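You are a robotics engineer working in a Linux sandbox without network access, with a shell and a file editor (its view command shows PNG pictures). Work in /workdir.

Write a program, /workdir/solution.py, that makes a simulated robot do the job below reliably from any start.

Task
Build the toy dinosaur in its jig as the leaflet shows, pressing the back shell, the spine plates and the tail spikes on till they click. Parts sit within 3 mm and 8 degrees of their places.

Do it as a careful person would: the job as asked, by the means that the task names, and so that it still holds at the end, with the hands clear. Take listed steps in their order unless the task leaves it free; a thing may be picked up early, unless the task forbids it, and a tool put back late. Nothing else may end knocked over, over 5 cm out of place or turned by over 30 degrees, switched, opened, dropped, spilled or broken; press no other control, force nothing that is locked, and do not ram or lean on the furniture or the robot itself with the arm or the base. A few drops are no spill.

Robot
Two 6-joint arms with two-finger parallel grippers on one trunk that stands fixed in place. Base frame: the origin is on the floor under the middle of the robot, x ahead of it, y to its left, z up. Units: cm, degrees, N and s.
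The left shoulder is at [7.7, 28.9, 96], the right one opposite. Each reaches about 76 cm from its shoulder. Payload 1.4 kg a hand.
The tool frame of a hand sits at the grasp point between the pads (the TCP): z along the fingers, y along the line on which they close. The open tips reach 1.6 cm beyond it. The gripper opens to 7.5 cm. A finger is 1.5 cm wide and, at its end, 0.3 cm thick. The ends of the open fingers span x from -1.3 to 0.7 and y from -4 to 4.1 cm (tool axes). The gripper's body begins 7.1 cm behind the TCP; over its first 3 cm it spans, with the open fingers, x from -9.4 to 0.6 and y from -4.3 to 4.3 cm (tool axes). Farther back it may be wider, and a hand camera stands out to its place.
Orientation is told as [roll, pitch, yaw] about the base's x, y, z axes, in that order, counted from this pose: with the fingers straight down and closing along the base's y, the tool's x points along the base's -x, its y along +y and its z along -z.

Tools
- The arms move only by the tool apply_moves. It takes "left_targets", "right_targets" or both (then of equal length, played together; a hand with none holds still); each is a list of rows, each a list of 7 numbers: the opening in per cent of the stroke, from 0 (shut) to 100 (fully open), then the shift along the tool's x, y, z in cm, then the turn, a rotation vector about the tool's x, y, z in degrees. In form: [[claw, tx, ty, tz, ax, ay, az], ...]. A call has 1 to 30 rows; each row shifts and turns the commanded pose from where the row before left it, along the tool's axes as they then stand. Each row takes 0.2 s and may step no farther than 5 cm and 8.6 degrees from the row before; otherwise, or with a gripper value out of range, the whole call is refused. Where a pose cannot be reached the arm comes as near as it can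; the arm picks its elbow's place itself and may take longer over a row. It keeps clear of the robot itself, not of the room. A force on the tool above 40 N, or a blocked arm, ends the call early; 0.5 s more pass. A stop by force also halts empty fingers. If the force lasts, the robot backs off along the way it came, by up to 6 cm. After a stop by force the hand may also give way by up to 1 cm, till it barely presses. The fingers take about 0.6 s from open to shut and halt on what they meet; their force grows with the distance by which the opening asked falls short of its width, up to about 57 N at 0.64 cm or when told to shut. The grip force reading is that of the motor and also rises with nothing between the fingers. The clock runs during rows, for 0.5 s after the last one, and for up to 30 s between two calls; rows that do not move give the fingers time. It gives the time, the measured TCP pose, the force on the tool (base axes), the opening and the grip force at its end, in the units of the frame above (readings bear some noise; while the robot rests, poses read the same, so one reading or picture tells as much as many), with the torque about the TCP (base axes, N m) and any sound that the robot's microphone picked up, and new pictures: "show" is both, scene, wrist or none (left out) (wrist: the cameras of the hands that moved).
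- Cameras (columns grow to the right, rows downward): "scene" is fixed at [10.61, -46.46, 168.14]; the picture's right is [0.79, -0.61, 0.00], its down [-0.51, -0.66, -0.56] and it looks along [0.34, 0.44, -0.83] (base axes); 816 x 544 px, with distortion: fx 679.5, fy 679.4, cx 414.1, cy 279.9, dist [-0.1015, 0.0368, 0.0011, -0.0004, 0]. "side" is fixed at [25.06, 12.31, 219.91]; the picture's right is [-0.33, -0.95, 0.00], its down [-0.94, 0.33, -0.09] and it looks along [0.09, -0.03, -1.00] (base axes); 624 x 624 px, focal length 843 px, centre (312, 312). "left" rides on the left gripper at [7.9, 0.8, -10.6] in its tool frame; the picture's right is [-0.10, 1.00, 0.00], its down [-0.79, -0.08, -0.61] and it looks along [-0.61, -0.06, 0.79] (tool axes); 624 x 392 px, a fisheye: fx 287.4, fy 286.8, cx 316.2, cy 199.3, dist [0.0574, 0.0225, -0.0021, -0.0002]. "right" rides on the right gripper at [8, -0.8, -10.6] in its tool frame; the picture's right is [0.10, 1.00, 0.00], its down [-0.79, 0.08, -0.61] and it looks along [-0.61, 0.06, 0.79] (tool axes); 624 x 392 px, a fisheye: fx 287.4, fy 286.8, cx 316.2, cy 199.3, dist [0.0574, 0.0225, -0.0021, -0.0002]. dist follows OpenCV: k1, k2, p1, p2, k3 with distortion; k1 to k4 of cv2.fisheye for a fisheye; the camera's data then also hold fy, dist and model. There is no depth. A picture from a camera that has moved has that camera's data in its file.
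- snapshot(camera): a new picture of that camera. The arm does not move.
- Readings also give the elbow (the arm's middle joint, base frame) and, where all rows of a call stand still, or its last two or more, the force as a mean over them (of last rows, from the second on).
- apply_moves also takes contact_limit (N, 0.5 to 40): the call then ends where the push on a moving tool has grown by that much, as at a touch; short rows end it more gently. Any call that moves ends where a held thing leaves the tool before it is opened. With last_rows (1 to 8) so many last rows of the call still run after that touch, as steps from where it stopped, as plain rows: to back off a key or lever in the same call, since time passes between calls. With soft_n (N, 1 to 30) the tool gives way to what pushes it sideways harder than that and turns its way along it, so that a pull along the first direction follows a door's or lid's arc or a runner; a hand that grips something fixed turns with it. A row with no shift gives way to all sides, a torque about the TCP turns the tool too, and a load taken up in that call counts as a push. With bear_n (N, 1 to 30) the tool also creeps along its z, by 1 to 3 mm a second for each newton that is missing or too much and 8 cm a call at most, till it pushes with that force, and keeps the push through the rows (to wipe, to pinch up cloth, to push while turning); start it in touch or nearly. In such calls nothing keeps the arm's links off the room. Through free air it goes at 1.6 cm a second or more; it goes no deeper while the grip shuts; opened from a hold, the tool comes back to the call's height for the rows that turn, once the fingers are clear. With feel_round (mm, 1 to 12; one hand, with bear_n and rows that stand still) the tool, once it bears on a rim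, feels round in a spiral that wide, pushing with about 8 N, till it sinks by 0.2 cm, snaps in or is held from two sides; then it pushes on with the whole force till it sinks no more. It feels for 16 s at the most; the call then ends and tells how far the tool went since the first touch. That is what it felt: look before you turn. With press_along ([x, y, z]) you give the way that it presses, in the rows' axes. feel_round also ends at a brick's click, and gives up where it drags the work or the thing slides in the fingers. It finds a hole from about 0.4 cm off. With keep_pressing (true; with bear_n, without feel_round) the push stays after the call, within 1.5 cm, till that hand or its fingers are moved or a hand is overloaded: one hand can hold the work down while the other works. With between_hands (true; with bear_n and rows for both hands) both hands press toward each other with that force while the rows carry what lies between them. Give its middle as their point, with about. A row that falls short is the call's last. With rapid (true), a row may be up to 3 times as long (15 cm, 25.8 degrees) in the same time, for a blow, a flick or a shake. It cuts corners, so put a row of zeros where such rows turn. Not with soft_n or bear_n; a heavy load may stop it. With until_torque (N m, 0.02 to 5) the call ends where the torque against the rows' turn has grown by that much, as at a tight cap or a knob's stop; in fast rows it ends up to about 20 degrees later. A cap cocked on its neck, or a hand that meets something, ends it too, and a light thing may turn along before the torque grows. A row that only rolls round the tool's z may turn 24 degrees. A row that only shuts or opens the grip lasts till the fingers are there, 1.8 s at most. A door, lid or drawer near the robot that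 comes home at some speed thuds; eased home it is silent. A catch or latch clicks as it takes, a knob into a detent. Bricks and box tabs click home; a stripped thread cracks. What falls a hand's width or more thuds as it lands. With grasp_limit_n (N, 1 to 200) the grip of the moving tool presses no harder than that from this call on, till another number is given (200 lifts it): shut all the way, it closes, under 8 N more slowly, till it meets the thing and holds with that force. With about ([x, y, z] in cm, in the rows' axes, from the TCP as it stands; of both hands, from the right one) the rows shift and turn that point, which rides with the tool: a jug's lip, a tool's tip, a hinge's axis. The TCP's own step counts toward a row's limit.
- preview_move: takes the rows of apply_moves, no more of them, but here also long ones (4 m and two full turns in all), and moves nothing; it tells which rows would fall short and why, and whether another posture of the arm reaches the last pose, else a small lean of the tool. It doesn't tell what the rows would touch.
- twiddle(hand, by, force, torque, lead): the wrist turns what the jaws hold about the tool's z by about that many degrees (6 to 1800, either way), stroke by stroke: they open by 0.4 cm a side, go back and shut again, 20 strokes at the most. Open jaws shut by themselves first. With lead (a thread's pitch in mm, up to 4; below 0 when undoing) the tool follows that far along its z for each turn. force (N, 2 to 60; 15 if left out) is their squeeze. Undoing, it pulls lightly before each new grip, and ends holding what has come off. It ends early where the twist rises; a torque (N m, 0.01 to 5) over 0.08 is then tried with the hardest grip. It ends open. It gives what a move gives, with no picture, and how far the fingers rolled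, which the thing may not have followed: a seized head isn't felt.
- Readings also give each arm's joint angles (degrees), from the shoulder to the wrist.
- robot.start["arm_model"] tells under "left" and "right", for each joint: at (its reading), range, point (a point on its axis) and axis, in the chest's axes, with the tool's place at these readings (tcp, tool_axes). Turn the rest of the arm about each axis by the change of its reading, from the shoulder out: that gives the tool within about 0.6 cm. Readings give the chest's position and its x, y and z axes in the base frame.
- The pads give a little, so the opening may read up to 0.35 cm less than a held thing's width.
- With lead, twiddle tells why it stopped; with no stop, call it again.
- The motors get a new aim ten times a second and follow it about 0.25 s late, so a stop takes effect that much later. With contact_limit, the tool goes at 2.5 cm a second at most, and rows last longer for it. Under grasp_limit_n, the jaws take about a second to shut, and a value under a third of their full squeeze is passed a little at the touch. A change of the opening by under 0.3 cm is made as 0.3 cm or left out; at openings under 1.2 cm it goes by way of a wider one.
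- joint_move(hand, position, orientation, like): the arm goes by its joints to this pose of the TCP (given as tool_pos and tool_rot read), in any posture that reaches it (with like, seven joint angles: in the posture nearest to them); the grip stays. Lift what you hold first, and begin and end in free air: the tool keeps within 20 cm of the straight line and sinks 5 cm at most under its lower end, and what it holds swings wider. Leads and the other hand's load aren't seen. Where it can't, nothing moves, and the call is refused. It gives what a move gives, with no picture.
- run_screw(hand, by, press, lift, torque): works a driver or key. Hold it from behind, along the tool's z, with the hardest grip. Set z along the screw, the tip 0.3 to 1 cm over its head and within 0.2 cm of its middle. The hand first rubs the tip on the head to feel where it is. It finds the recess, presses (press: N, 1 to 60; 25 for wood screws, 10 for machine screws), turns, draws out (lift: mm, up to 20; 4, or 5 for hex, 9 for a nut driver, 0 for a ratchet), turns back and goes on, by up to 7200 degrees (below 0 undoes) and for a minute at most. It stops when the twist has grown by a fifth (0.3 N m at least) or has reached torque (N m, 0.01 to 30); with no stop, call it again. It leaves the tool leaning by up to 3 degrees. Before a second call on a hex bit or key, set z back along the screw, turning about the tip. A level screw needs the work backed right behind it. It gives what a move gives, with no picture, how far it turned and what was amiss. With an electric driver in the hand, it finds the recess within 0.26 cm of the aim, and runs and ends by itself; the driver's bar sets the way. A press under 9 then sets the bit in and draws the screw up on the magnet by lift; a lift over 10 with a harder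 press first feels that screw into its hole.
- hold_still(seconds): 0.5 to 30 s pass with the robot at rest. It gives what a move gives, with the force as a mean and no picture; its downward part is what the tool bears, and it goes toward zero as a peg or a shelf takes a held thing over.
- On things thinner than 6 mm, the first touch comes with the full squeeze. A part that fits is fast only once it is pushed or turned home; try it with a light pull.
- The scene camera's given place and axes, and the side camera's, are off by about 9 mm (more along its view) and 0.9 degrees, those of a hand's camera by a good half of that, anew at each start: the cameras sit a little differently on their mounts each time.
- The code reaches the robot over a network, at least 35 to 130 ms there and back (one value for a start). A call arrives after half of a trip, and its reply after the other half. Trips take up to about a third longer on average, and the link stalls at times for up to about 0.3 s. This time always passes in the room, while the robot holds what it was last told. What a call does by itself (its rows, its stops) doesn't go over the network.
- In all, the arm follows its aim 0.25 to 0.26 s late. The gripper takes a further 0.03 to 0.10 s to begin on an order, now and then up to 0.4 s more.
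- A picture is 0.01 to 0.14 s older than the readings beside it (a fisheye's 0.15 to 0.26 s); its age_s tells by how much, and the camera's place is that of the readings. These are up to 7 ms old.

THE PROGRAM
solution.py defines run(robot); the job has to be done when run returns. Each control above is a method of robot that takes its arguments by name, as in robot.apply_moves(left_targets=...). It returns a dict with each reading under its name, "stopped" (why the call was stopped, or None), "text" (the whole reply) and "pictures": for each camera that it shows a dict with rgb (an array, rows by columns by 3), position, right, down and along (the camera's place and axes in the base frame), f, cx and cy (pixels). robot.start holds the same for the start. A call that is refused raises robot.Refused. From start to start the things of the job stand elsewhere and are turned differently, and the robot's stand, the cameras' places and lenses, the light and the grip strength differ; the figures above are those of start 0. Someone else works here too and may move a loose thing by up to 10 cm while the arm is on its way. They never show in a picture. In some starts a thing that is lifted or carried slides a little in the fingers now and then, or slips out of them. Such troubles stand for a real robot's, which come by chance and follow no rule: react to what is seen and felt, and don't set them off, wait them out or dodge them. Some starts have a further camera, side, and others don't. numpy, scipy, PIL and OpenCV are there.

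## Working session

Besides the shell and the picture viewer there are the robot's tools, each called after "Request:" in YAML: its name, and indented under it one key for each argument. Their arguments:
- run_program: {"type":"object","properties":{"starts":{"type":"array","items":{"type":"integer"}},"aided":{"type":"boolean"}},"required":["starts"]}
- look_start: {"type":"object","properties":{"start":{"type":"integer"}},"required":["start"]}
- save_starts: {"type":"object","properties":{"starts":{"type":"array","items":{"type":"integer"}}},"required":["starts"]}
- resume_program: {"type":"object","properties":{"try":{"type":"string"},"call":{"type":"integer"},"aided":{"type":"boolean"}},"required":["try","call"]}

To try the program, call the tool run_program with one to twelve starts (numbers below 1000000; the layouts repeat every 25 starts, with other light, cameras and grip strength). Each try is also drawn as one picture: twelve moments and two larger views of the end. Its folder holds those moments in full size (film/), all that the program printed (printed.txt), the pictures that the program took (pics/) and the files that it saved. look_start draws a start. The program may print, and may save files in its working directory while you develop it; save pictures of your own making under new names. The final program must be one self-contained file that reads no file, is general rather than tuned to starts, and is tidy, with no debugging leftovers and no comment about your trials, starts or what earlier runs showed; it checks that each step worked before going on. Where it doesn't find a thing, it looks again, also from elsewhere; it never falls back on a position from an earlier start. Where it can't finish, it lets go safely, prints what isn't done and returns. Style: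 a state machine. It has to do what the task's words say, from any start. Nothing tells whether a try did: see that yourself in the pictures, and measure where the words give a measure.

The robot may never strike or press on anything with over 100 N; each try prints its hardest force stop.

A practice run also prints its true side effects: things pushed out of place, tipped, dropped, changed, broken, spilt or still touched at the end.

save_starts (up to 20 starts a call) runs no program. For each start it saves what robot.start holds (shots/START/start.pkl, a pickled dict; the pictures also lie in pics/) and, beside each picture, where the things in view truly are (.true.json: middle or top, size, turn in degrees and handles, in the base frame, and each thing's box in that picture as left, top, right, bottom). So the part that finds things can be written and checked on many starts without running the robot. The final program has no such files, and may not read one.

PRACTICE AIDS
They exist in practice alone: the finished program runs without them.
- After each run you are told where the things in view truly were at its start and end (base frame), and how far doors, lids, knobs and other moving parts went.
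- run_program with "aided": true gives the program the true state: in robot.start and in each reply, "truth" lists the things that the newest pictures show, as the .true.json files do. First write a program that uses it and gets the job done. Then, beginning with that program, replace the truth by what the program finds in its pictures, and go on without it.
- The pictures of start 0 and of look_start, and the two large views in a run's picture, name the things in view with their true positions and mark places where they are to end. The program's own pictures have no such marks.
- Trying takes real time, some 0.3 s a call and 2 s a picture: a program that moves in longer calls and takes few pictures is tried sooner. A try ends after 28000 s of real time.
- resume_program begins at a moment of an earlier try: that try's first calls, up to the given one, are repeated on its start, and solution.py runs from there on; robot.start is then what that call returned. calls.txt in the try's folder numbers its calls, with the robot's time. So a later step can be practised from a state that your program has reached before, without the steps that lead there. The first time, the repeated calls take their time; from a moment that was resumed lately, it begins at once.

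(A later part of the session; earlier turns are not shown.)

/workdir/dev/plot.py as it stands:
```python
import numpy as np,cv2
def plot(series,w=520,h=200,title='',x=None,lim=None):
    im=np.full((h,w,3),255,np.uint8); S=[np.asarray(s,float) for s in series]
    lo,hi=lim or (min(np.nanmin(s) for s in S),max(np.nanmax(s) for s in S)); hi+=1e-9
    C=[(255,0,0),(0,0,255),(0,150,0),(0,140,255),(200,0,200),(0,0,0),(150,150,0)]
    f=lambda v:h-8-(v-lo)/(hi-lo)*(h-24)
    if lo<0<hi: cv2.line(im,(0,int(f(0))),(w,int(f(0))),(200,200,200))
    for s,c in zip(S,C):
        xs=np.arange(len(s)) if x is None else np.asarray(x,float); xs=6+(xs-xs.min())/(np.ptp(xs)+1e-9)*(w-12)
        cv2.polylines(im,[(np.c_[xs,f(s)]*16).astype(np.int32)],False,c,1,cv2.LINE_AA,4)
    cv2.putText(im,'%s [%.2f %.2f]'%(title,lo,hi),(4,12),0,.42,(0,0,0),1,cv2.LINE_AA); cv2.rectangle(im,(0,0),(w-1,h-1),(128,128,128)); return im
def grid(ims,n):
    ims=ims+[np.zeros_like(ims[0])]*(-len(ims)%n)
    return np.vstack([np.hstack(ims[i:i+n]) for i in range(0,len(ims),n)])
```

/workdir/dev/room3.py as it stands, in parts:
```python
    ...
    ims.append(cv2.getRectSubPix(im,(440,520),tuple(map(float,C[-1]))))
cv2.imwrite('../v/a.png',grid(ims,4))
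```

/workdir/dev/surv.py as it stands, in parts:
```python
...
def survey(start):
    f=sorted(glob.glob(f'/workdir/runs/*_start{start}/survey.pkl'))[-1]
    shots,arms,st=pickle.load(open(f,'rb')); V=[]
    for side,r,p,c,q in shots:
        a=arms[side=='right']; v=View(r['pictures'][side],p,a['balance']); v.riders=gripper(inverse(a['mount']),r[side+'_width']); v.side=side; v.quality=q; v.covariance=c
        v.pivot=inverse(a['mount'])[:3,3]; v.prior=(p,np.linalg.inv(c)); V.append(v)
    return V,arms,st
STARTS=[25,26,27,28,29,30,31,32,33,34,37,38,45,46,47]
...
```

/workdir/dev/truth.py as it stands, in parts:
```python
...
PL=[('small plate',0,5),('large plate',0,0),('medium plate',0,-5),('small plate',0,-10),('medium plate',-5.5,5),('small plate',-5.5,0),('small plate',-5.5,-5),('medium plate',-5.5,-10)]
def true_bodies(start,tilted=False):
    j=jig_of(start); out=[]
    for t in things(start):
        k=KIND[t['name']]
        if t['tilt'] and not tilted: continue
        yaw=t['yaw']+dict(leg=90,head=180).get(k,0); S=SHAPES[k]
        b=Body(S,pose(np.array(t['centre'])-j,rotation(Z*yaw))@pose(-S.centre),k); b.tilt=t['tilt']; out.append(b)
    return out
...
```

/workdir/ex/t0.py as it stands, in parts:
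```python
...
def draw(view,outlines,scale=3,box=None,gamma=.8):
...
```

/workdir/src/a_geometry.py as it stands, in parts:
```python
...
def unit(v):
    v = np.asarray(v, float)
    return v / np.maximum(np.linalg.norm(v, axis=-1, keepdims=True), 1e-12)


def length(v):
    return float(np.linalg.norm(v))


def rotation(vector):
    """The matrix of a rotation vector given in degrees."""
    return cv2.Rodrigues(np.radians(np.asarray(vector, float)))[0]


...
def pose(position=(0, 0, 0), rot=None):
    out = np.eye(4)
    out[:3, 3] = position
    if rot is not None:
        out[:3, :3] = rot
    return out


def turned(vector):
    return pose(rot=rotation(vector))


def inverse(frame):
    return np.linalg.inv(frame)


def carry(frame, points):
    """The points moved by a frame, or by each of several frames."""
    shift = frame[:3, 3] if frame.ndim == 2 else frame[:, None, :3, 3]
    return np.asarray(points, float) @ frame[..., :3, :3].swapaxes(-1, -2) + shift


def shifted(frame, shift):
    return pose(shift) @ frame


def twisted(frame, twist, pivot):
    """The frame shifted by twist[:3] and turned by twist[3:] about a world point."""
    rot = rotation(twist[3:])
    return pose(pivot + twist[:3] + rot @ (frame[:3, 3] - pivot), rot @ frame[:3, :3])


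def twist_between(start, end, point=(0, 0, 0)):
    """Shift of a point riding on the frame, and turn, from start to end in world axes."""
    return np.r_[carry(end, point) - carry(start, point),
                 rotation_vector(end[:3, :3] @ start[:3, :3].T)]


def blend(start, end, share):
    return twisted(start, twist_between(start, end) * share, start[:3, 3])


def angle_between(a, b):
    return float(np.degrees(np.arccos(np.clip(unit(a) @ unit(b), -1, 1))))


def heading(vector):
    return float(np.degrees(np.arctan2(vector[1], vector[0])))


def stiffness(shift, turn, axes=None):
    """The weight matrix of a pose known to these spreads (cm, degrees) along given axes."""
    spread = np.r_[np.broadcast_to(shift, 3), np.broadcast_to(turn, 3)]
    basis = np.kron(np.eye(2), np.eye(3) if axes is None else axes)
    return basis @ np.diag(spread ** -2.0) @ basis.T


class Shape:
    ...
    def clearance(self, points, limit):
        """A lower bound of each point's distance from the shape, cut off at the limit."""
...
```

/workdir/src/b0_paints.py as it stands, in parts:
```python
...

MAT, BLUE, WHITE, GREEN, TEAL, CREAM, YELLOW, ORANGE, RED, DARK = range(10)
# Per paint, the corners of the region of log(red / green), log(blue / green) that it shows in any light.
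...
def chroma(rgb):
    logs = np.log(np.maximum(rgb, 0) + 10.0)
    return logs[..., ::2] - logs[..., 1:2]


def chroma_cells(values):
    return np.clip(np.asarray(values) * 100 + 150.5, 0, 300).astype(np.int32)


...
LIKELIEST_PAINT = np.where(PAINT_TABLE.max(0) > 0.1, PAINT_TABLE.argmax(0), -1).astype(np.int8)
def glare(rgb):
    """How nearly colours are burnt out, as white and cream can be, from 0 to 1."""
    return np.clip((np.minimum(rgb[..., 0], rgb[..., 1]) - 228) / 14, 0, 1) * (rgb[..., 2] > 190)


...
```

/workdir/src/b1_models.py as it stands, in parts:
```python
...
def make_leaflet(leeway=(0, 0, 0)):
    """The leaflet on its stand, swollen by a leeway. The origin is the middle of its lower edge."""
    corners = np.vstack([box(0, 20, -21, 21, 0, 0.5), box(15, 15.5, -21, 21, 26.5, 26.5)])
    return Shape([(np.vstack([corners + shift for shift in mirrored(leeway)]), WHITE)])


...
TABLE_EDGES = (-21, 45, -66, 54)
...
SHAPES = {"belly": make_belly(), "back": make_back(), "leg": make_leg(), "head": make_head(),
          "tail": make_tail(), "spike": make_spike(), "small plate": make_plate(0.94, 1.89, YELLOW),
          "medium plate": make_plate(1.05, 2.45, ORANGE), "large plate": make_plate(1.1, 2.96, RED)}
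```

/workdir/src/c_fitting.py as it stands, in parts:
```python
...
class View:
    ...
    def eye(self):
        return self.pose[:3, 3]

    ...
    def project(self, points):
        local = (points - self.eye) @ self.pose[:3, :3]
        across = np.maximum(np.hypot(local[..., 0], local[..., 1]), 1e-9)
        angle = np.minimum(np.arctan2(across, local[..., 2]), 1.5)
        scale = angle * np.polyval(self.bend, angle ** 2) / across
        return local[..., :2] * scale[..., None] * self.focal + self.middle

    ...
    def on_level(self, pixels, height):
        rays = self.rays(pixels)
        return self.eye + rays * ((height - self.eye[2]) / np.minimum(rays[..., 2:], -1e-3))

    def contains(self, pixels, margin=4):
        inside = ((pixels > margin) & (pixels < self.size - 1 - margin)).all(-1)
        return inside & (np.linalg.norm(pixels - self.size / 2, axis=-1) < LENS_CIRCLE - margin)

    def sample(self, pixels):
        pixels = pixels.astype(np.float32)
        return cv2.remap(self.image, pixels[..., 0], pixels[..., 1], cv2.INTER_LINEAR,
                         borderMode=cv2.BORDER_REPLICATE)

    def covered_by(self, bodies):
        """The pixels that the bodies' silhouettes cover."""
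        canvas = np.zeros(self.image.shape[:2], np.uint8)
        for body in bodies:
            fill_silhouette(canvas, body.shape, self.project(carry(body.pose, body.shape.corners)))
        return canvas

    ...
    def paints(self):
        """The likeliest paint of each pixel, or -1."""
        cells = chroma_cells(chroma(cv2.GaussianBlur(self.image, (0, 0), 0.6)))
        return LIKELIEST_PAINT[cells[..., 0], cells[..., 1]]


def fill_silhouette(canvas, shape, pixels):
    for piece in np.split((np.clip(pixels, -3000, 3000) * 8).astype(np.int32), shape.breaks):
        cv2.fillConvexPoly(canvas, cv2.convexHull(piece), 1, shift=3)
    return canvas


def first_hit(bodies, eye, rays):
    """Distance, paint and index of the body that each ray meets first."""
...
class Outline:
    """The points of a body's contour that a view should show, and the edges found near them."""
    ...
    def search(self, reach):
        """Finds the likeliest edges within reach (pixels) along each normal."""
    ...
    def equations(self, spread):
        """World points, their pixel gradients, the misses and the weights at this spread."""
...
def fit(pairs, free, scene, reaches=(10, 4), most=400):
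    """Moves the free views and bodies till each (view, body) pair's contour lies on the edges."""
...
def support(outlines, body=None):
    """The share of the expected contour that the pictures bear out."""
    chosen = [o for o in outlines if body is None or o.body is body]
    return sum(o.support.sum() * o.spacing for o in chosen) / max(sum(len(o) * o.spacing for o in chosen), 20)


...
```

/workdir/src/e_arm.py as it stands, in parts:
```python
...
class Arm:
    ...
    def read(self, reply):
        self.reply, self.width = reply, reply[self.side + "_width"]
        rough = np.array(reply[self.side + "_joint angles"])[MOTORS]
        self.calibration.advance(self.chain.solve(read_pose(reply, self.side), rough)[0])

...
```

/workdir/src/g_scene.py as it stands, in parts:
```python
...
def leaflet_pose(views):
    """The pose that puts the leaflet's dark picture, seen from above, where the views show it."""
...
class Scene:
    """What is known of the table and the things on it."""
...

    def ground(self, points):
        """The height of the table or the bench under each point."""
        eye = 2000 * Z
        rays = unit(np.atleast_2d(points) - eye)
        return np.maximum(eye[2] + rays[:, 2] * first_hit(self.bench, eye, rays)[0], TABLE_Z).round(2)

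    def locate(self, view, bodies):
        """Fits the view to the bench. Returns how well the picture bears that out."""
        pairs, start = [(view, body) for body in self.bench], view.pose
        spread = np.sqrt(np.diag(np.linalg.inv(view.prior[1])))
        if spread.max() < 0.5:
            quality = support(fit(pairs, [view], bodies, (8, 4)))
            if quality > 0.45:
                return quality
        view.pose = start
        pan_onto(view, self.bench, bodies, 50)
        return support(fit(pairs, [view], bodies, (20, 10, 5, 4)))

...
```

```bash
cd /workdir && python3 - <<'E'
s=open('/workdir/src/a_geometry.py').read()
s=s.replace('''def heading(vector):''','''def turn_onto(a, b):
    """The least turn that lays one direction onto another."""
    axis = np.cross(a, b)
    return angle_between(a, b) * unit(axis if length(axis) > 1e-9 else np.cross(a, (0.6, 0.8, 0)))


def heading(vector):''')
open('/workdir/src/a_geometry.py','w').write(s)
s=open('/workdir/src/b1_models.py').read()
s=s.rstrip('\n')+'''
COUNTS = {"belly": 1, "back": 1, "leg": 4, "head": 1, "tail": 1, "spike": 4,
          "small plate": 4, "medium plate": 3, "large plate": 1}
PLATES = [kind for kind in SHAPES if "plate" in kind]
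# The directions, in a part's own axes, that can point down while it lies loose.
RESTS = {"belly": [-Z, Z], "back": [-Z, (0, 0.74, 0.67), (0, -0.74, 0.67)],
         "leg": [-Z, (1, 0, 0.04), (-0.45, 0.89, -0.03), (-0.45, -0.89, -0.03), (0, 1, -0.03), (0, -1, -0.03),
                 (-0.98, 0, -0.2)],
         "head": [-Z, (0.03, 1, 0), (0.03, -1, 0), (0.19, 0, 0.98)],
         "tail": [-Z, (-0.05, 1, 0), (-0.05, -1, 0), (0.13, 0, 0.99)],
         "spike": [X, (0.966, 0, 0.258)], **{kind: [Y] for kind in PLATES}}


class Part(Body):
    """A piece of the toy. It lies loose, is held, or sits in a site."""

    def __init__(self, kind, frame):
        super().__init__(SHAPES[kind], frame, kind)
        self.paint = self.shape.paints[0]
        self.site = None
        self.lies_flat = False
'''
open('/workdir/src/b1_models.py','w').write(s)
s=open('/workdir/src/c_fitting.py').read()
s=s.replace('''        cells = chroma_cells(chroma(cv2.GaussianBlur(self.image, (0, 0), 0.6)))
        return LIKELIEST_PAINT[cells[..., 0], cells[..., 1]]
''','''        smooth = cv2.GaussianBlur(self.image, (0, 0), 0.6)
        cells = chroma_cells(chroma(smooth))
        return np.where(glare(smooth) > 0.5, GLARE, LIKELIEST_PAINT[cells[..., 0], cells[..., 1]])
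''')
s=s.replace('''    def sample(self, pixels):''','''    def faces(self, body, within=55):
        return length(body.centre - self.eye) < within and self.contains(self.project(body.centre), -15)

    def sample(self, pixels):''')
open('/workdir/src/c_fitting.py','w').write(s)
s=open('/workdir/src/b0_paints.py').read()
s=s.replace("RED, DARK = range(10)","RED, DARK, GLARE = range(11)")
open('/workdir/src/b0_paints.py','w').write(s)
s=open('/workdir/src/g_scene.py').read()
s=s.replace("TABLE_Z).round(2)","TABLE_Z).round(1)")
s=s.replace('''    def locate(self, view, bodies):''','''    def resting(self, part):
        """The nearest poses in which a part lies flat, one for each level under it."""
        down = max((part.pose[:3, :3] @ unit(d) for d in RESTS[part.name]), key=lambda d: -d[2])
        frame = twisted(part.pose, np.r_[0, 0, 0, turn_onto(down, -Z)], part.centre)
        skin, bottom = carry(frame, part.shape.skin), carry(frame, part.shape.corners)[:, 2].min()
        return [shifted(frame, Z * (h - bottom)) for h in np.unique(self.ground(skin[skin[:, 2] < bottom + 0.5]))]

    def measure(self, part, views, reaches=(8, 4), most=150):
        """Fits a loose part to the views. Returns how well they bear that out."""
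        pairs, bodies, rests = [(v, part) for v in views if v.faces(part)], self.bodies(), self.resting(part)
        part.prior = (blend(rests[0], rests[-1], 0.5), stiffness([1, 1, 0.5 if len(rests) > 1 else 0.2], [5, 5, 15]))
        outlines = fit(pairs, [part], bodies, reaches, most)
        part.lies_flat = False
        for rest in self.resting(part):
            twist = twist_between(part.pose, rest, part.pivot)
            if abs(twist[2]) < 0.3 and length(twist[3:]) < 3.5:
                part.prior, part.lies_flat = (rest, stiffness([1, 1, 0.015], [0.4, 0.4, 15])), True
                outlines = fit(pairs, [part], bodies, (5, 3), most)
                break
        return support(outlines)

    def locate(self, view, bodies):''')
open('/workdir/src/g_scene.py','w').write(s)
E
cat > src/h_finding.py <<'E'


# ---------------------------------------------------------------- finding parts

class Search:
    """Explains the coloured patches in some views by the parts that are still missing."""

    def __init__(self, scene, views):
        self.scene, self.views = scene, views
        self.backdrops = {view: self.backdrop(view) for view in views}
        self.evidence = functools.cache(self.evidence)

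    def backdrop(self, view):
        """Masks of where a view shows the table's working area, and where white things on it."""
        rays = view.rays(np.mgrid[1:view.size[0]:3, 1:view.size[1]:3].T.reshape(-1, 2))
        _, paint, which = first_hit([self.scene.leaflet, *self.scene.bench], view.eye, rays)
        x, y, _ = (view.eye + rays * (2 - view.eye[2]) / np.minimum(rays[:, 2:], -1e-3)).T
        x0, x1, y0, y1 = TABLE_EDGES
        masks = (x < x0) | (x > x1) | (y < y0) | (y > y1) | (which == 0), paint == WHITE
        away, white = (cv2.dilate(cv2.resize(np.uint8(mask).reshape(-1, (view.size[0] + 1) // 3), tuple(view.size)),
                                  np.ones((5, 5))) > 0 for mask in masks)
        return view.open_pixels & ~away, white

    def evidence(self, view, paint):
        """Per pixel: 1 if it shows the paint and no known part does, -1 if surely not, else 0."""
        area, white = self.backdrops[view]
        shows = view.paints == paint
        if paint == CREAM:
            shows |= (view.paints == GLARE) & ~white
        shows = cv2.morphologyEx(np.uint8(shows), cv2.MORPH_OPEN, np.ones((3, 3))) > 0
        parts = [part for part in self.scene.parts if part.pose is not None and view.faces(part, 200)]
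        known = cv2.dilate(view.covered_by([part for part in parts if part.paint == paint]), np.ones((5, 5))) > 0
        hidden = white | (view.covered_by(parts) > 0)
        return np.select([~area | known, shows, hidden], [0, 1, 0], -1).astype(np.float32)

    def patches(self, paint, least_area):
        """(view, pixel, area in square cm) of the unexplained patches of a paint, the plainest first."""
        found = []
        for view in self.views:
            evidence = self.evidence(view, paint)
            count, labels, stats, middles = cv2.connectedComponentsWithStats(np.uint8(evidence > 0))
            cut = np.bincount(labels[cv2.erode(np.abs(evidence), np.ones((3, 3))) == 0], minlength=count)
            for size, middle, cut_off in list(zip(stats[:, 4], middles, cut))[1:]:
                distance = length(view.on_level(middle, 1) - view.eye)
                area = size * (distance / view.focal[0]) ** 2
                if size > 25 and distance < 50 and least_area < area < 160:
                    found.append((distance * (1 + 0.5 * cut_off / size ** 0.5), view, middle, area))
        return [patch[1:] for patch in sorted(found, key=lambda patch: patch[0])]

    def guesses(self, view, pixel, kind):
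        """(score, pose) of a part's resting poses whose silhouette best fits a patch."""
        shape, ground = SHAPES[kind], self.scene.ground(view.on_level(pixel, 1))[0]
        zoom = min(1, 16 * length(view.on_level(pixel, 1) - view.eye) / (shape.radius * view.focal[0]))
        warp = np.c_[np.eye(2) * zoom, 36 - pixel * zoom]
        evidence = cv2.warpAffine(cv2.GaussianBlur(self.evidence(view, shape.paints[0]), (0, 0), 0.4 / zoom), warp, (73, 73))
        found = []
        for down in RESTS[kind]:
            lying = turned(turn_onto(down, -Z)) @ pose(-shape.centre)
            height = ground - carry(lying, shape.corners)[:, 2].min()
            frames = np.array([turned(Z * yaw) @ lying for yaw in range(0, 360, 15)])
            silhouettes = (view.project(carry(frames, shape.corners) + view.on_level(pixel, height)) - pixel) * zoom + 23
            for frame, corners in zip(frames, silhouettes):
                inside = fill_silhouette(np.zeros((47, 47), np.float32), shape, corners)
                template = 1.7 * inside - 0.7 * cv2.dilate(inside, np.ones((5, 5)))
                _, score, _, spot = cv2.minMaxLoc(cv2.matchTemplate(evidence, template, cv2.TM_CCORR))
                centre = view.on_level(pixel + (np.array(spot) - 13) / zoom, height)
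                found.append((score / np.abs(template).sum(), shifted(frame, centre)))
        return found

    def agreement(self, part):
        """How far the part's silhouette shows its paint in all the views, from -1 to 1."""
        total = weight = 0
        for view in self.views:
            if view.faces(part):
                inside = self.evidence(view, part.paint)[cv2.erode(view.covered_by([part]), np.ones((3, 3))) > 0]
                total, weight = total + inside.sum(), weight + np.abs(inside).sum() + 0.05 * len(inside)
        return total / max(weight, 20)

    def candidates(self, view, pixel, kinds):
        """(score, part) for the likeliest explanations of a patch."""
        tried, found = [], []
        ranked = sorted(((score, kind, frame) for kind in kinds for score, frame in self.guesses(view, pixel, kind)),
                        key=lambda guess: -guess[0])
        for score, kind, frame in ranked:
            if score < max(0.25, ranked[0][0] - 0.15) or len(found) == 8:
                break
            if not any(kind == other and mismatch(kind, frame, done)[1] < 25 for other, done in tried):
                tried.append((kind, frame))
                part = Part(kind, frame)
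                self.scene.measure(part, [view], (8, 4))
                quality = self.scene.measure(part, self.views, (10, 5))
                part.dbg = (score, quality, self.agreement(part))
                found.append((min(quality + 0.2, 1) * self.agreement(part) + 0.3 * (quality - 0.8), part))
        return found

    def run(self):
        """Adds the parts that are found to the scene, the surest first, and returns them."""
        added, studied = [], {}
        for bar, paint in itertools.product((0.75, 0.6, 0.4), (GREEN, TEAL, YELLOW, ORANGE, RED, CREAM)):
            while kinds := [kind for kind in self.scene.missing() if SHAPES[kind].paints[0] == paint]:
                part = self.best(kinds, bar, studied)
                if part is None:
                    break
                self.scene.parts.append(part)
                self.evidence.cache_clear()
                added.append(part)
        return added

    def best(self, kinds, bar, studied):
        """A part of one of these kinds that explains some patch with a score over the bar."""
        for view, pixel, area in self.patches(SHAPES[kinds[0]].paints[0], 0.4):
            fitting = [kind for kind in kinds if 0.12 < area / SHAPES[kind].radius ** 2 < 6]
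            key = view, *pixel, *fitting
            if key not in studied:
                studied[key] = self.candidates(view, pixel, fitting) if fitting else []
            for score, part in sorted(studied[key], key=lambda candidate: -candidate[0]):
                if score > bar and self.agreement(part) > bar and not self.scene.overlaps(part):
                    part.score = score; part.rivals = [(p.name, round(s, 2)) for s, p in studied[key] if p is not part and (p.name != part.name or mismatch(p.name, p.pose, part.pose)[1] > 20)]
                    return part
        return None
E
python3 - <<'E'
s=open('/workdir/src/g_scene.py').read()
s=s.replace('''    def ground(self, points):''','''    def missing(self):
        return [kind for kind, count in COUNTS.items() if sum(part.name == kind for part in self.parts) < count]

    def overlaps(self, part):
        skin = carry(part.pose, part.shape.skin)
        return any(other.shape.clearance(carry(inverse(other.pose), skin), 0).min() < -0.35
                   for other in self.bodies(part) if other is not self.bench[1])

    def ground(self, points):''')
open('/workdir/src/g_scene.py','w').write(s)
s=open('/workdir/src/b1_models.py').read()
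s=s.replace('''

class Part(Body):''','''

def twins(kind):
    """The turns of a part about its own z that leave it looking the same."""
    return [turned(Z * angle) for angle in ((0,) if kind in ("leg", "head", "tail") else (0, 180))]


def mismatch(kind, frame, other):
    """By how many cm and degrees two poses of a part differ."""
    turn = min(length(twist_between(frame @ twin, other)[3:]) for twin in twins(kind))
    return (length(twist_between(frame, other, SHAPES[kind].centre)[:3]),
            angle_between(frame[:3, 2], other[:3, 2]) if kind == "spike" else turn)


class Part(Body):''')
open('/workdir/src/b1_models.py','w').write(s)
E
cd dev; cat > t_find.py <<'E'
from surv import *
def rack_plates(): return [Part(k,pose((10.5+dx,-30.76+dy,1.2),rotation(Z*90))) for k,dx,dy in PL]
def find(s,verbose=True):
    V=survey(s)[0]; t=time.time(); sc=Scene(); sc.leaflet.pose=leaflet_pose(V); sc.leaflet.shape=make_leaflet((.6,.6,0)); sc.parts=rack_plates()
    A=Search(sc,V).run(); T=true_bodies(s%25,True); msg=[]
    for p in A:
        c=[b for b in T if b.name==p.name]; m=''
        if c:
            b=min(c,key=lambda b:length(b.centre-p.centre)); d=length(b.centre-p.centre); a=mismatch(p.name,p.pose,b.pose)[1]
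            m='%.2f/%.0f%s'%(d,a,'t%d'%b.tilt if b.tilt else '')
        else: m='(%.0f,%.0f)e%.0f'%(*p.centre[:2],np.degrees(np.arcsin(p.pose[2,2])))
        msg.append('%s%s %s s%.2f%s'%(p.name[:2],'' if p.lies_flat else '~',m,p.score,''.join(' R%s%.2f'%(n[:2],r) for n,r in p.rivals if r>p.score-.1)))
    print(s,'%.0fs'%(time.time()-t),'MISSING %s'%sc.missing() if sc.missing() else '',' | '.join(msg),flush=True)
    return sc,V
if __name__=='__main__':
    for s in (map(int,sys.argv[1:]) if sys.argv[1:] else STARTS): find(s)
E
python3 t_find.py 25 47 38
```

```text
25 18s  le 0.10/1 s0.94 | he 0.04/1 s0.79 | le 0.07/92t93 s0.88 | le 0.06/2 s0.94 Rle0.87 | le 0.07/2 s0.88 | ba 0.07/1 s0.77 | be 0.06/1 s0.86 Rbe0.77 | sp~ (-16,-35)e-5 s0.87 | sp (-5,-43)e0 s0.93 | ta 0.02/0 s0.64 Rta0.60 | sp (16,-38)e-15 s0.67 | sp (11,-17)e0 s0.58
47 15s MISSING ['spike'] le 0.12/0 s0.94 | he~ 0.18/93t90 s0.94 | le 0.07/1 s0.93 | ta 0.03/0 s0.81 | le 0.17/1 s0.85 Rle0.77 | le 0.08/2 s0.94 Rle0.88 Rle0.85 | ba 0.06/0 s0.87 | sp (13,-50)e0 s0.72 | be 0.07/1 s0.73 | sp~ (14,-16)e-6 s0.46
38 20s  le 0.09/0 s0.81 | le 0.05/103t88 s0.90 | le 0.04/1 s0.80 | le 0.08/1 s0.89 Rle0.80 Rle0.80 | he 0.07/0 s0.79 | sp~ (0,-44)e-4 s0.82 | sp (-16,-18)e0 s0.77 | ta 0.05/0 s0.66 Rta0.58 | ba 0.10/0 s0.72 | be 0.05/0 s0.63 Rbe0.55 | sp (13,-17)e0 s0.64 | sp~ (13,-37)e-9 s0.62
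```

```bash
cd /workdir/dev; (python3 t_find.py 26 27 28 29 30 31 > /tmp/f1.txt &  python3 t_find.py 32 33 34 37 45 46 > /tmp/f2.txt; wait); cat /tmp/f1.txt /tmp/f2.txt
```

```text
26 14s  le 0.05/1 s0.86 | le 0.07/1 s0.90 | he 0.04/0 s0.78 | le 0.10/0 s0.87 | le 0.11/2 s0.88 | ba 0.06/3t3 s0.85 | be 0.06/0 s0.85 Rbe0.82 | ta 0.06/0 s0.69 Rta0.63 | sp (15,-38)e-15 s0.66 | sp~ (-17,-35)e-7 s0.68 | sp (14,-19)e-0 s0.61 | sp (15,-30)e-15 s0.45
27 12s  le 0.06/1 s0.92 | ta 0.03/0 s0.80 | le 0.11/0 s0.94 | le 0.12/1 s0.95 | le 0.09/0 s0.89 | ba 0.08/0 s0.90 | sp~ (-14,-37)e-8 s0.75 | sp (-13,-22)e-15 s0.80 | be 0.05/0 s0.79 | he 0.06/1 s0.74 | sp (13,-12)e-15 s0.55 | sp~ (18,-46)e-6 s0.55
28 9s  le 0.07/1 s0.93 | he 0.06/1 s0.90 | le 0.09/1 s0.90 | le 0.08/1 s0.93 | le 0.09/1 s0.90 | ba~ 0.23/9t10 s0.81 | sp~ (9,-22)e-11 s0.76 | sp (-6,-38)e-0 s0.78 | sp (2,-24)e-0 s0.76 | be 0.07/1 s0.87 | sp~ (-15,-39)e-5 s0.77 | ta 0.03/0 s0.75 Rta0.73
29 8s  he~ 0.11/8t7 s0.78 | le 0.09/0 s0.90 | le 0.08/0 s0.89 | le 0.09/1 s0.89 | le 0.10/1 s0.96 | ta 0.06/0 s0.91 | ba 0.06/1 s0.93 | sp (-14,-41)e0 s0.75 | be 0.09/1 s0.85 | sp (-12,-36)e-0 s0.74 | sp (19,-45)e-15 s0.56 | sp~ (3,-28)e-5 s0.58
30 6s  he 0.05/1 s0.75 | ta 0.02/1 s0.89 Rta0.85 | le 0.03/1 s0.89 | le 0.08/0 s0.88 | le 0.06/0 s0.89 | le 0.10/1 s0.82 | ba~ 0.23/9t12 s0.87 | sp~ (5,-45)e-9 s0.92 | sp (-12,-37)e0 s0.78 | be 0.05/1 s0.87 | sp~ (6,-22)e-4 s0.62 | sp (11,-50)e-15 s0.72
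31 14s  ta 0.03/0 s0.85 | le 0.09/1 s0.89 | le 0.08/1 s0.80 | le 0.06/1 s0.90 | le 0.09/1 s0.85 | he~ 0.08/7t7 s0.81 | ba 0.09/1 s0.83 | sp (-14,-28)e0 s0.81 | sp~ (-6,-39)e-6 s0.88 | be 0.05/1 s0.64 Rbe0.62 | sp (13,-51)e-15 s0.59 | sp~ (13,-36)e-8 s0.52
32 13s MISSING ['spike'] le 0.11/1 s0.92 | le 0.13/1 s0.91 | le 0.08/1 s0.78 | le 0.08/2 s0.89 | he~ 0.14/4t3 s0.86 | ba 0.06/0 s0.82 | be 0.05/1 s0.77 | sp~ (-12,-39)e-7 s0.77 | sp~ (-17,-35)e-5 s0.62 | sp~ (-4,-36)e-4 s0.72 | ta 0.05/0 s0.52 Rta0.49
33 10s MISSING ['spike'] le 0.04/0 s0.86 | ta 0.04/0 s0.91 | le 0.09/1 s0.96 | le 0.04/1 s0.85 | he 0.08/0 s0.86 | le~ 0.13/80t78 s0.90 | ba~ 0.15/6t4 s0.78 | sp~ (-11,-43)e-5 s0.81 | sp (4,-49)e-15 s0.67 | be 0.07/1 s0.65 | sp~ (15,-35)e4 s0.57
34 13s  le 0.10/0 s0.89 | he 0.08/0 s0.78 | le 0.11/1 s0.87 | le 0.08/3 s0.84 | le 0.09/1 s0.86 | ta 0.11/1 s0.78 | ba 0.06/1 s0.87 Rba0.82 | sp~ (-12,-40)e-9 s0.91 | sp (-3,-45)e0 s0.89 | sp~ (9,-18)e-11 s0.67 | be 0.08/0 s0.71 | sp (-16,-9)e0 s0.65
37 8s  ta 0.03/0 s0.84 Rta0.78 | le 0.09/1 s0.92 | le 0.07/0 s0.92 | le 0.12/1 s0.92 | he 0.04/0 s0.75 | le~ 0.22/85t78 s0.76 Rle0.66 | ba~ 0.17/4t4 s0.89 | sp (-0,-42)e-0 s0.87 | be 0.05/1 s0.82 | sp (15,-28)e0 s0.60 | sp (-14,-27)e0 s0.74 | sp (-8,-26)e0 s0.69
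45 10s  ta 0.02/0 s0.83 Rta0.75 | he 0.07/0 s0.94 | le 0.09/1 s0.89 | le 0.07/1 s0.84 | le 0.07/1 s0.93 | le 0.10/0 s0.90 | ba 0.09/0 s0.84 | sp (3,-45)e0 s0.87 | sp (11,-49)e-15 s0.79 | sp (-16,-15)e-15 s0.73 | be 0.07/1 s0.74 | sp~ (4,-22)e-12 s0.62
46 11s  he~ 0.07/8t8 s0.90 | le 0.10/1 s0.94 | le 0.05/0 s0.93 | le 0.08/1 s0.85 | le~ 0.32/85t78 s0.79 | ta 0.03/0 s0.92 | ba 0.05/0 s0.85 | sp~ (-7,-40)e-4 s0.89 | sp~ (-6,-33)e-3 s0.77 | be 0.05/1 s0.82 | sp~ (-16,-15)e-1 s0.75 | sp (-17,-26)e-15 s0.69
```

```bash
cd /workdir/dev; cat > t_find2.py <<'E'
from t_find import *
from plot import grid
ims=[];big=[]
for s in (47,32,33):
    sc,V=find(s); S=Search(sc,V)
    for p in sc.parts:
        if p.name=='spike':
            v=min([v for v in V if v.faces(p) and len(Outline(v,p,sc.bodies()))>15],key=lambda v:length(v.eye-p.centre)); o=Outline(v,p,sc.bodies()); o.search(3); o.equations(.8); c=v.project(p.centre)
            ims.append(cv2.resize(draw(v,[o],5,np.r_[c-25,c+25]),(250,250)))
    for v,px,a in S.patches(CREAM,.4)[:5]:
        print(s,V.index(v),px.round(),round(a,1),v.on_level(px,0)[:2].round(),[(round(x,2),np.round(p.dbg,2)) for x,p in S.candidates(v,px,['spike'])])
        ims.append(cv2.resize(cv2.getRectSubPix(v.image,(50,50),tuple(px))[:,:,::-1].clip(0,255).astype(np.uint8),(250,250),interpolation=cv2.INTER_CUBIC))
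cv2.imwrite('../v/a.png',grid(ims,6))
E
python3 t_find2.py | cut -c1-200
```

```text
47 16s MISSING ['spike'] le 0.12/0 s0.94 | he~ 0.18/93t90 s0.94 | le 0.07/1 s0.93 | ta 0.03/0 s0.81 | le 0.17/1 s0.85 Rle0.77 | le 0.08/2 s0.94 Rle0.88 Rle0.85 | ba 0.06/0 s0.87 | sp (13,-50)e0 s0.72 
47 8 [479. 101.] 1.9 [ -1. -22.] [(np.float64(0.29), array([0.49, 0.5 , 0.54])), (np.float64(0.03), array([0.48, 0.29, 0.37])), (np.float64(0.04), array([0.38, 0.3 , 0.39])), (np.float64(0.24), array(
47 7 [279. 102.] 2.2 [ 13. -10.] [(np.float64(0.31), array([0.78, 0.57, 0.48])), (np.float64(0.09), array([0.72, 0.33, 0.43]))]
47 7 [275. 124.] 0.5 [16. -8.] [(np.float64(-0.31), array([ 0.46,  0.1 , -0.32])), (np.float64(-0.31), array([ 0.45,  0.12, -0.33])), (np.float64(-0.31), array([ 0.43,  0.11, -0.34])), (np.float64(-0.
47 7 [296. 139.] 4.2 [16. -5.] [(np.float64(-0.3), array([ 0.66,  0.03, -0.32])), (np.float64(-0.3), array([ 0.66,  0.03, -0.32])), (np.float64(-0.36), array([ 0.66,  0.06, -0.52])), (np.float64(-0.27
47 9 [369. 257.] 1.7 [ -1. -22.] [(np.float64(0.05), array([0.66, 0.31, 0.39])), (np.float64(0.29), array([0.54, 0.5 , 0.54]))]
32 13s MISSING ['spike'] le 0.11/1 s0.92 | le 0.13/1 s0.91 | le 0.08/1 s0.78 | le 0.08/2 s0.89 | he~ 0.14/4t3 s0.86 | ba 0.06/0 s0.82 | be 0.05/1 s0.77 | sp~ (-12,-39)e-7 s0.77 | sp~ (-17,-35)e-5 s0.6
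32 7 [321. 151.] 1.3 [ 14. -13.] [(np.float64(-0.16), array([ 0.29,  0.28, -0.  ])), (np.float64(-0.02), array([0.29, 0.37, 0.18])), (np.float64(-0.08), array([0.27, 0.32, 0.12])), (np.float64(-0.18),
32 3 [333. 175.] 2.1 [18. 13.] [(np.float64(-0.37), array([ 0.64,  0.05, -0.6 ])), (np.float64(-0.26), array([ 0.64,  0.04, -0.15])), (np.float64(-0.31), array([ 0.63,  0.05, -0.34])), (np.float64(-0.
32 2 [160.  72.] 69.6 [-19.  -2.] [(np.float64(-0.37), array([ 0.52,  0.01, -0.63])), (np.float64(-0.26), array([ 0.5 ,  0.07, -0.14])), (np.float64(-0.39), array([ 0.49,  0.01, -0.73])), (np.float64(
32 8 [500. 198.] 0.8 [ 14. -13.] []
32 3 [112. 185.] 1.8 [ 14. -15.] [(np.float64(-0.03), array([0.65, 0.37, 0.17])), (np.float64(-0.34), array([ 0.54,  0.  , -0.48])), (np.float64(-0.37), array([ 0.5 ,  0.08, -0.53])), (np.float64(-0.0
33 10s MISSING ['spike'] le 0.04/0 s0.86 | ta 0.04/0 s0.91 | le 0.09/1 s0.96 | le 0.04/1 s0.85 | he 0.08/0 s0.86 | le~ 0.13/80t78 s0.90 | ba~ 0.15/6t4 s0.78 | sp~ (-11,-43)e-5 s0.81 | sp (4,-49)e-15 s
33 7 [407. 153.] 1.0 [ 8. -8.] [(np.float64(-0.02), array([0.32, 0.26, 0.32])), (np.float64(0.14), array([0.28, 0.41, 0.42]))]
33 2 [413.   9.] 2.0 [-20.  23.] [(np.float64(-0.36), array([ 0.41,  0.02, -0.59])), (np.float64(-0.33), array([ 0.4 ,  0.02, -0.42])), (np.float64(-0.31), array([ 0.26,  0.  , -0.35]))]
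33 2 [434.   6.] 0.7 [-20.  25.] [(np.float64(-0.24), array([ 0.34,  0.02, -0.05])), (np.float64(-0.37), array([ 0.33,  0.02, -0.6 ]))]
33 2 [446.   6.] 0.6 [-20.  26.] []
33 2 [171.  75.] 69.7 [-19.  -1.] [(np.float64(-0.33), array([ 0.52,  0.01, -0.43])), (np.float64(-0.09), array([0.51, 0.14, 0.3 ])), (np.float64(-0.11), array([0.5 , 0.14, 0.26])), (np.float64(-0.35)
```

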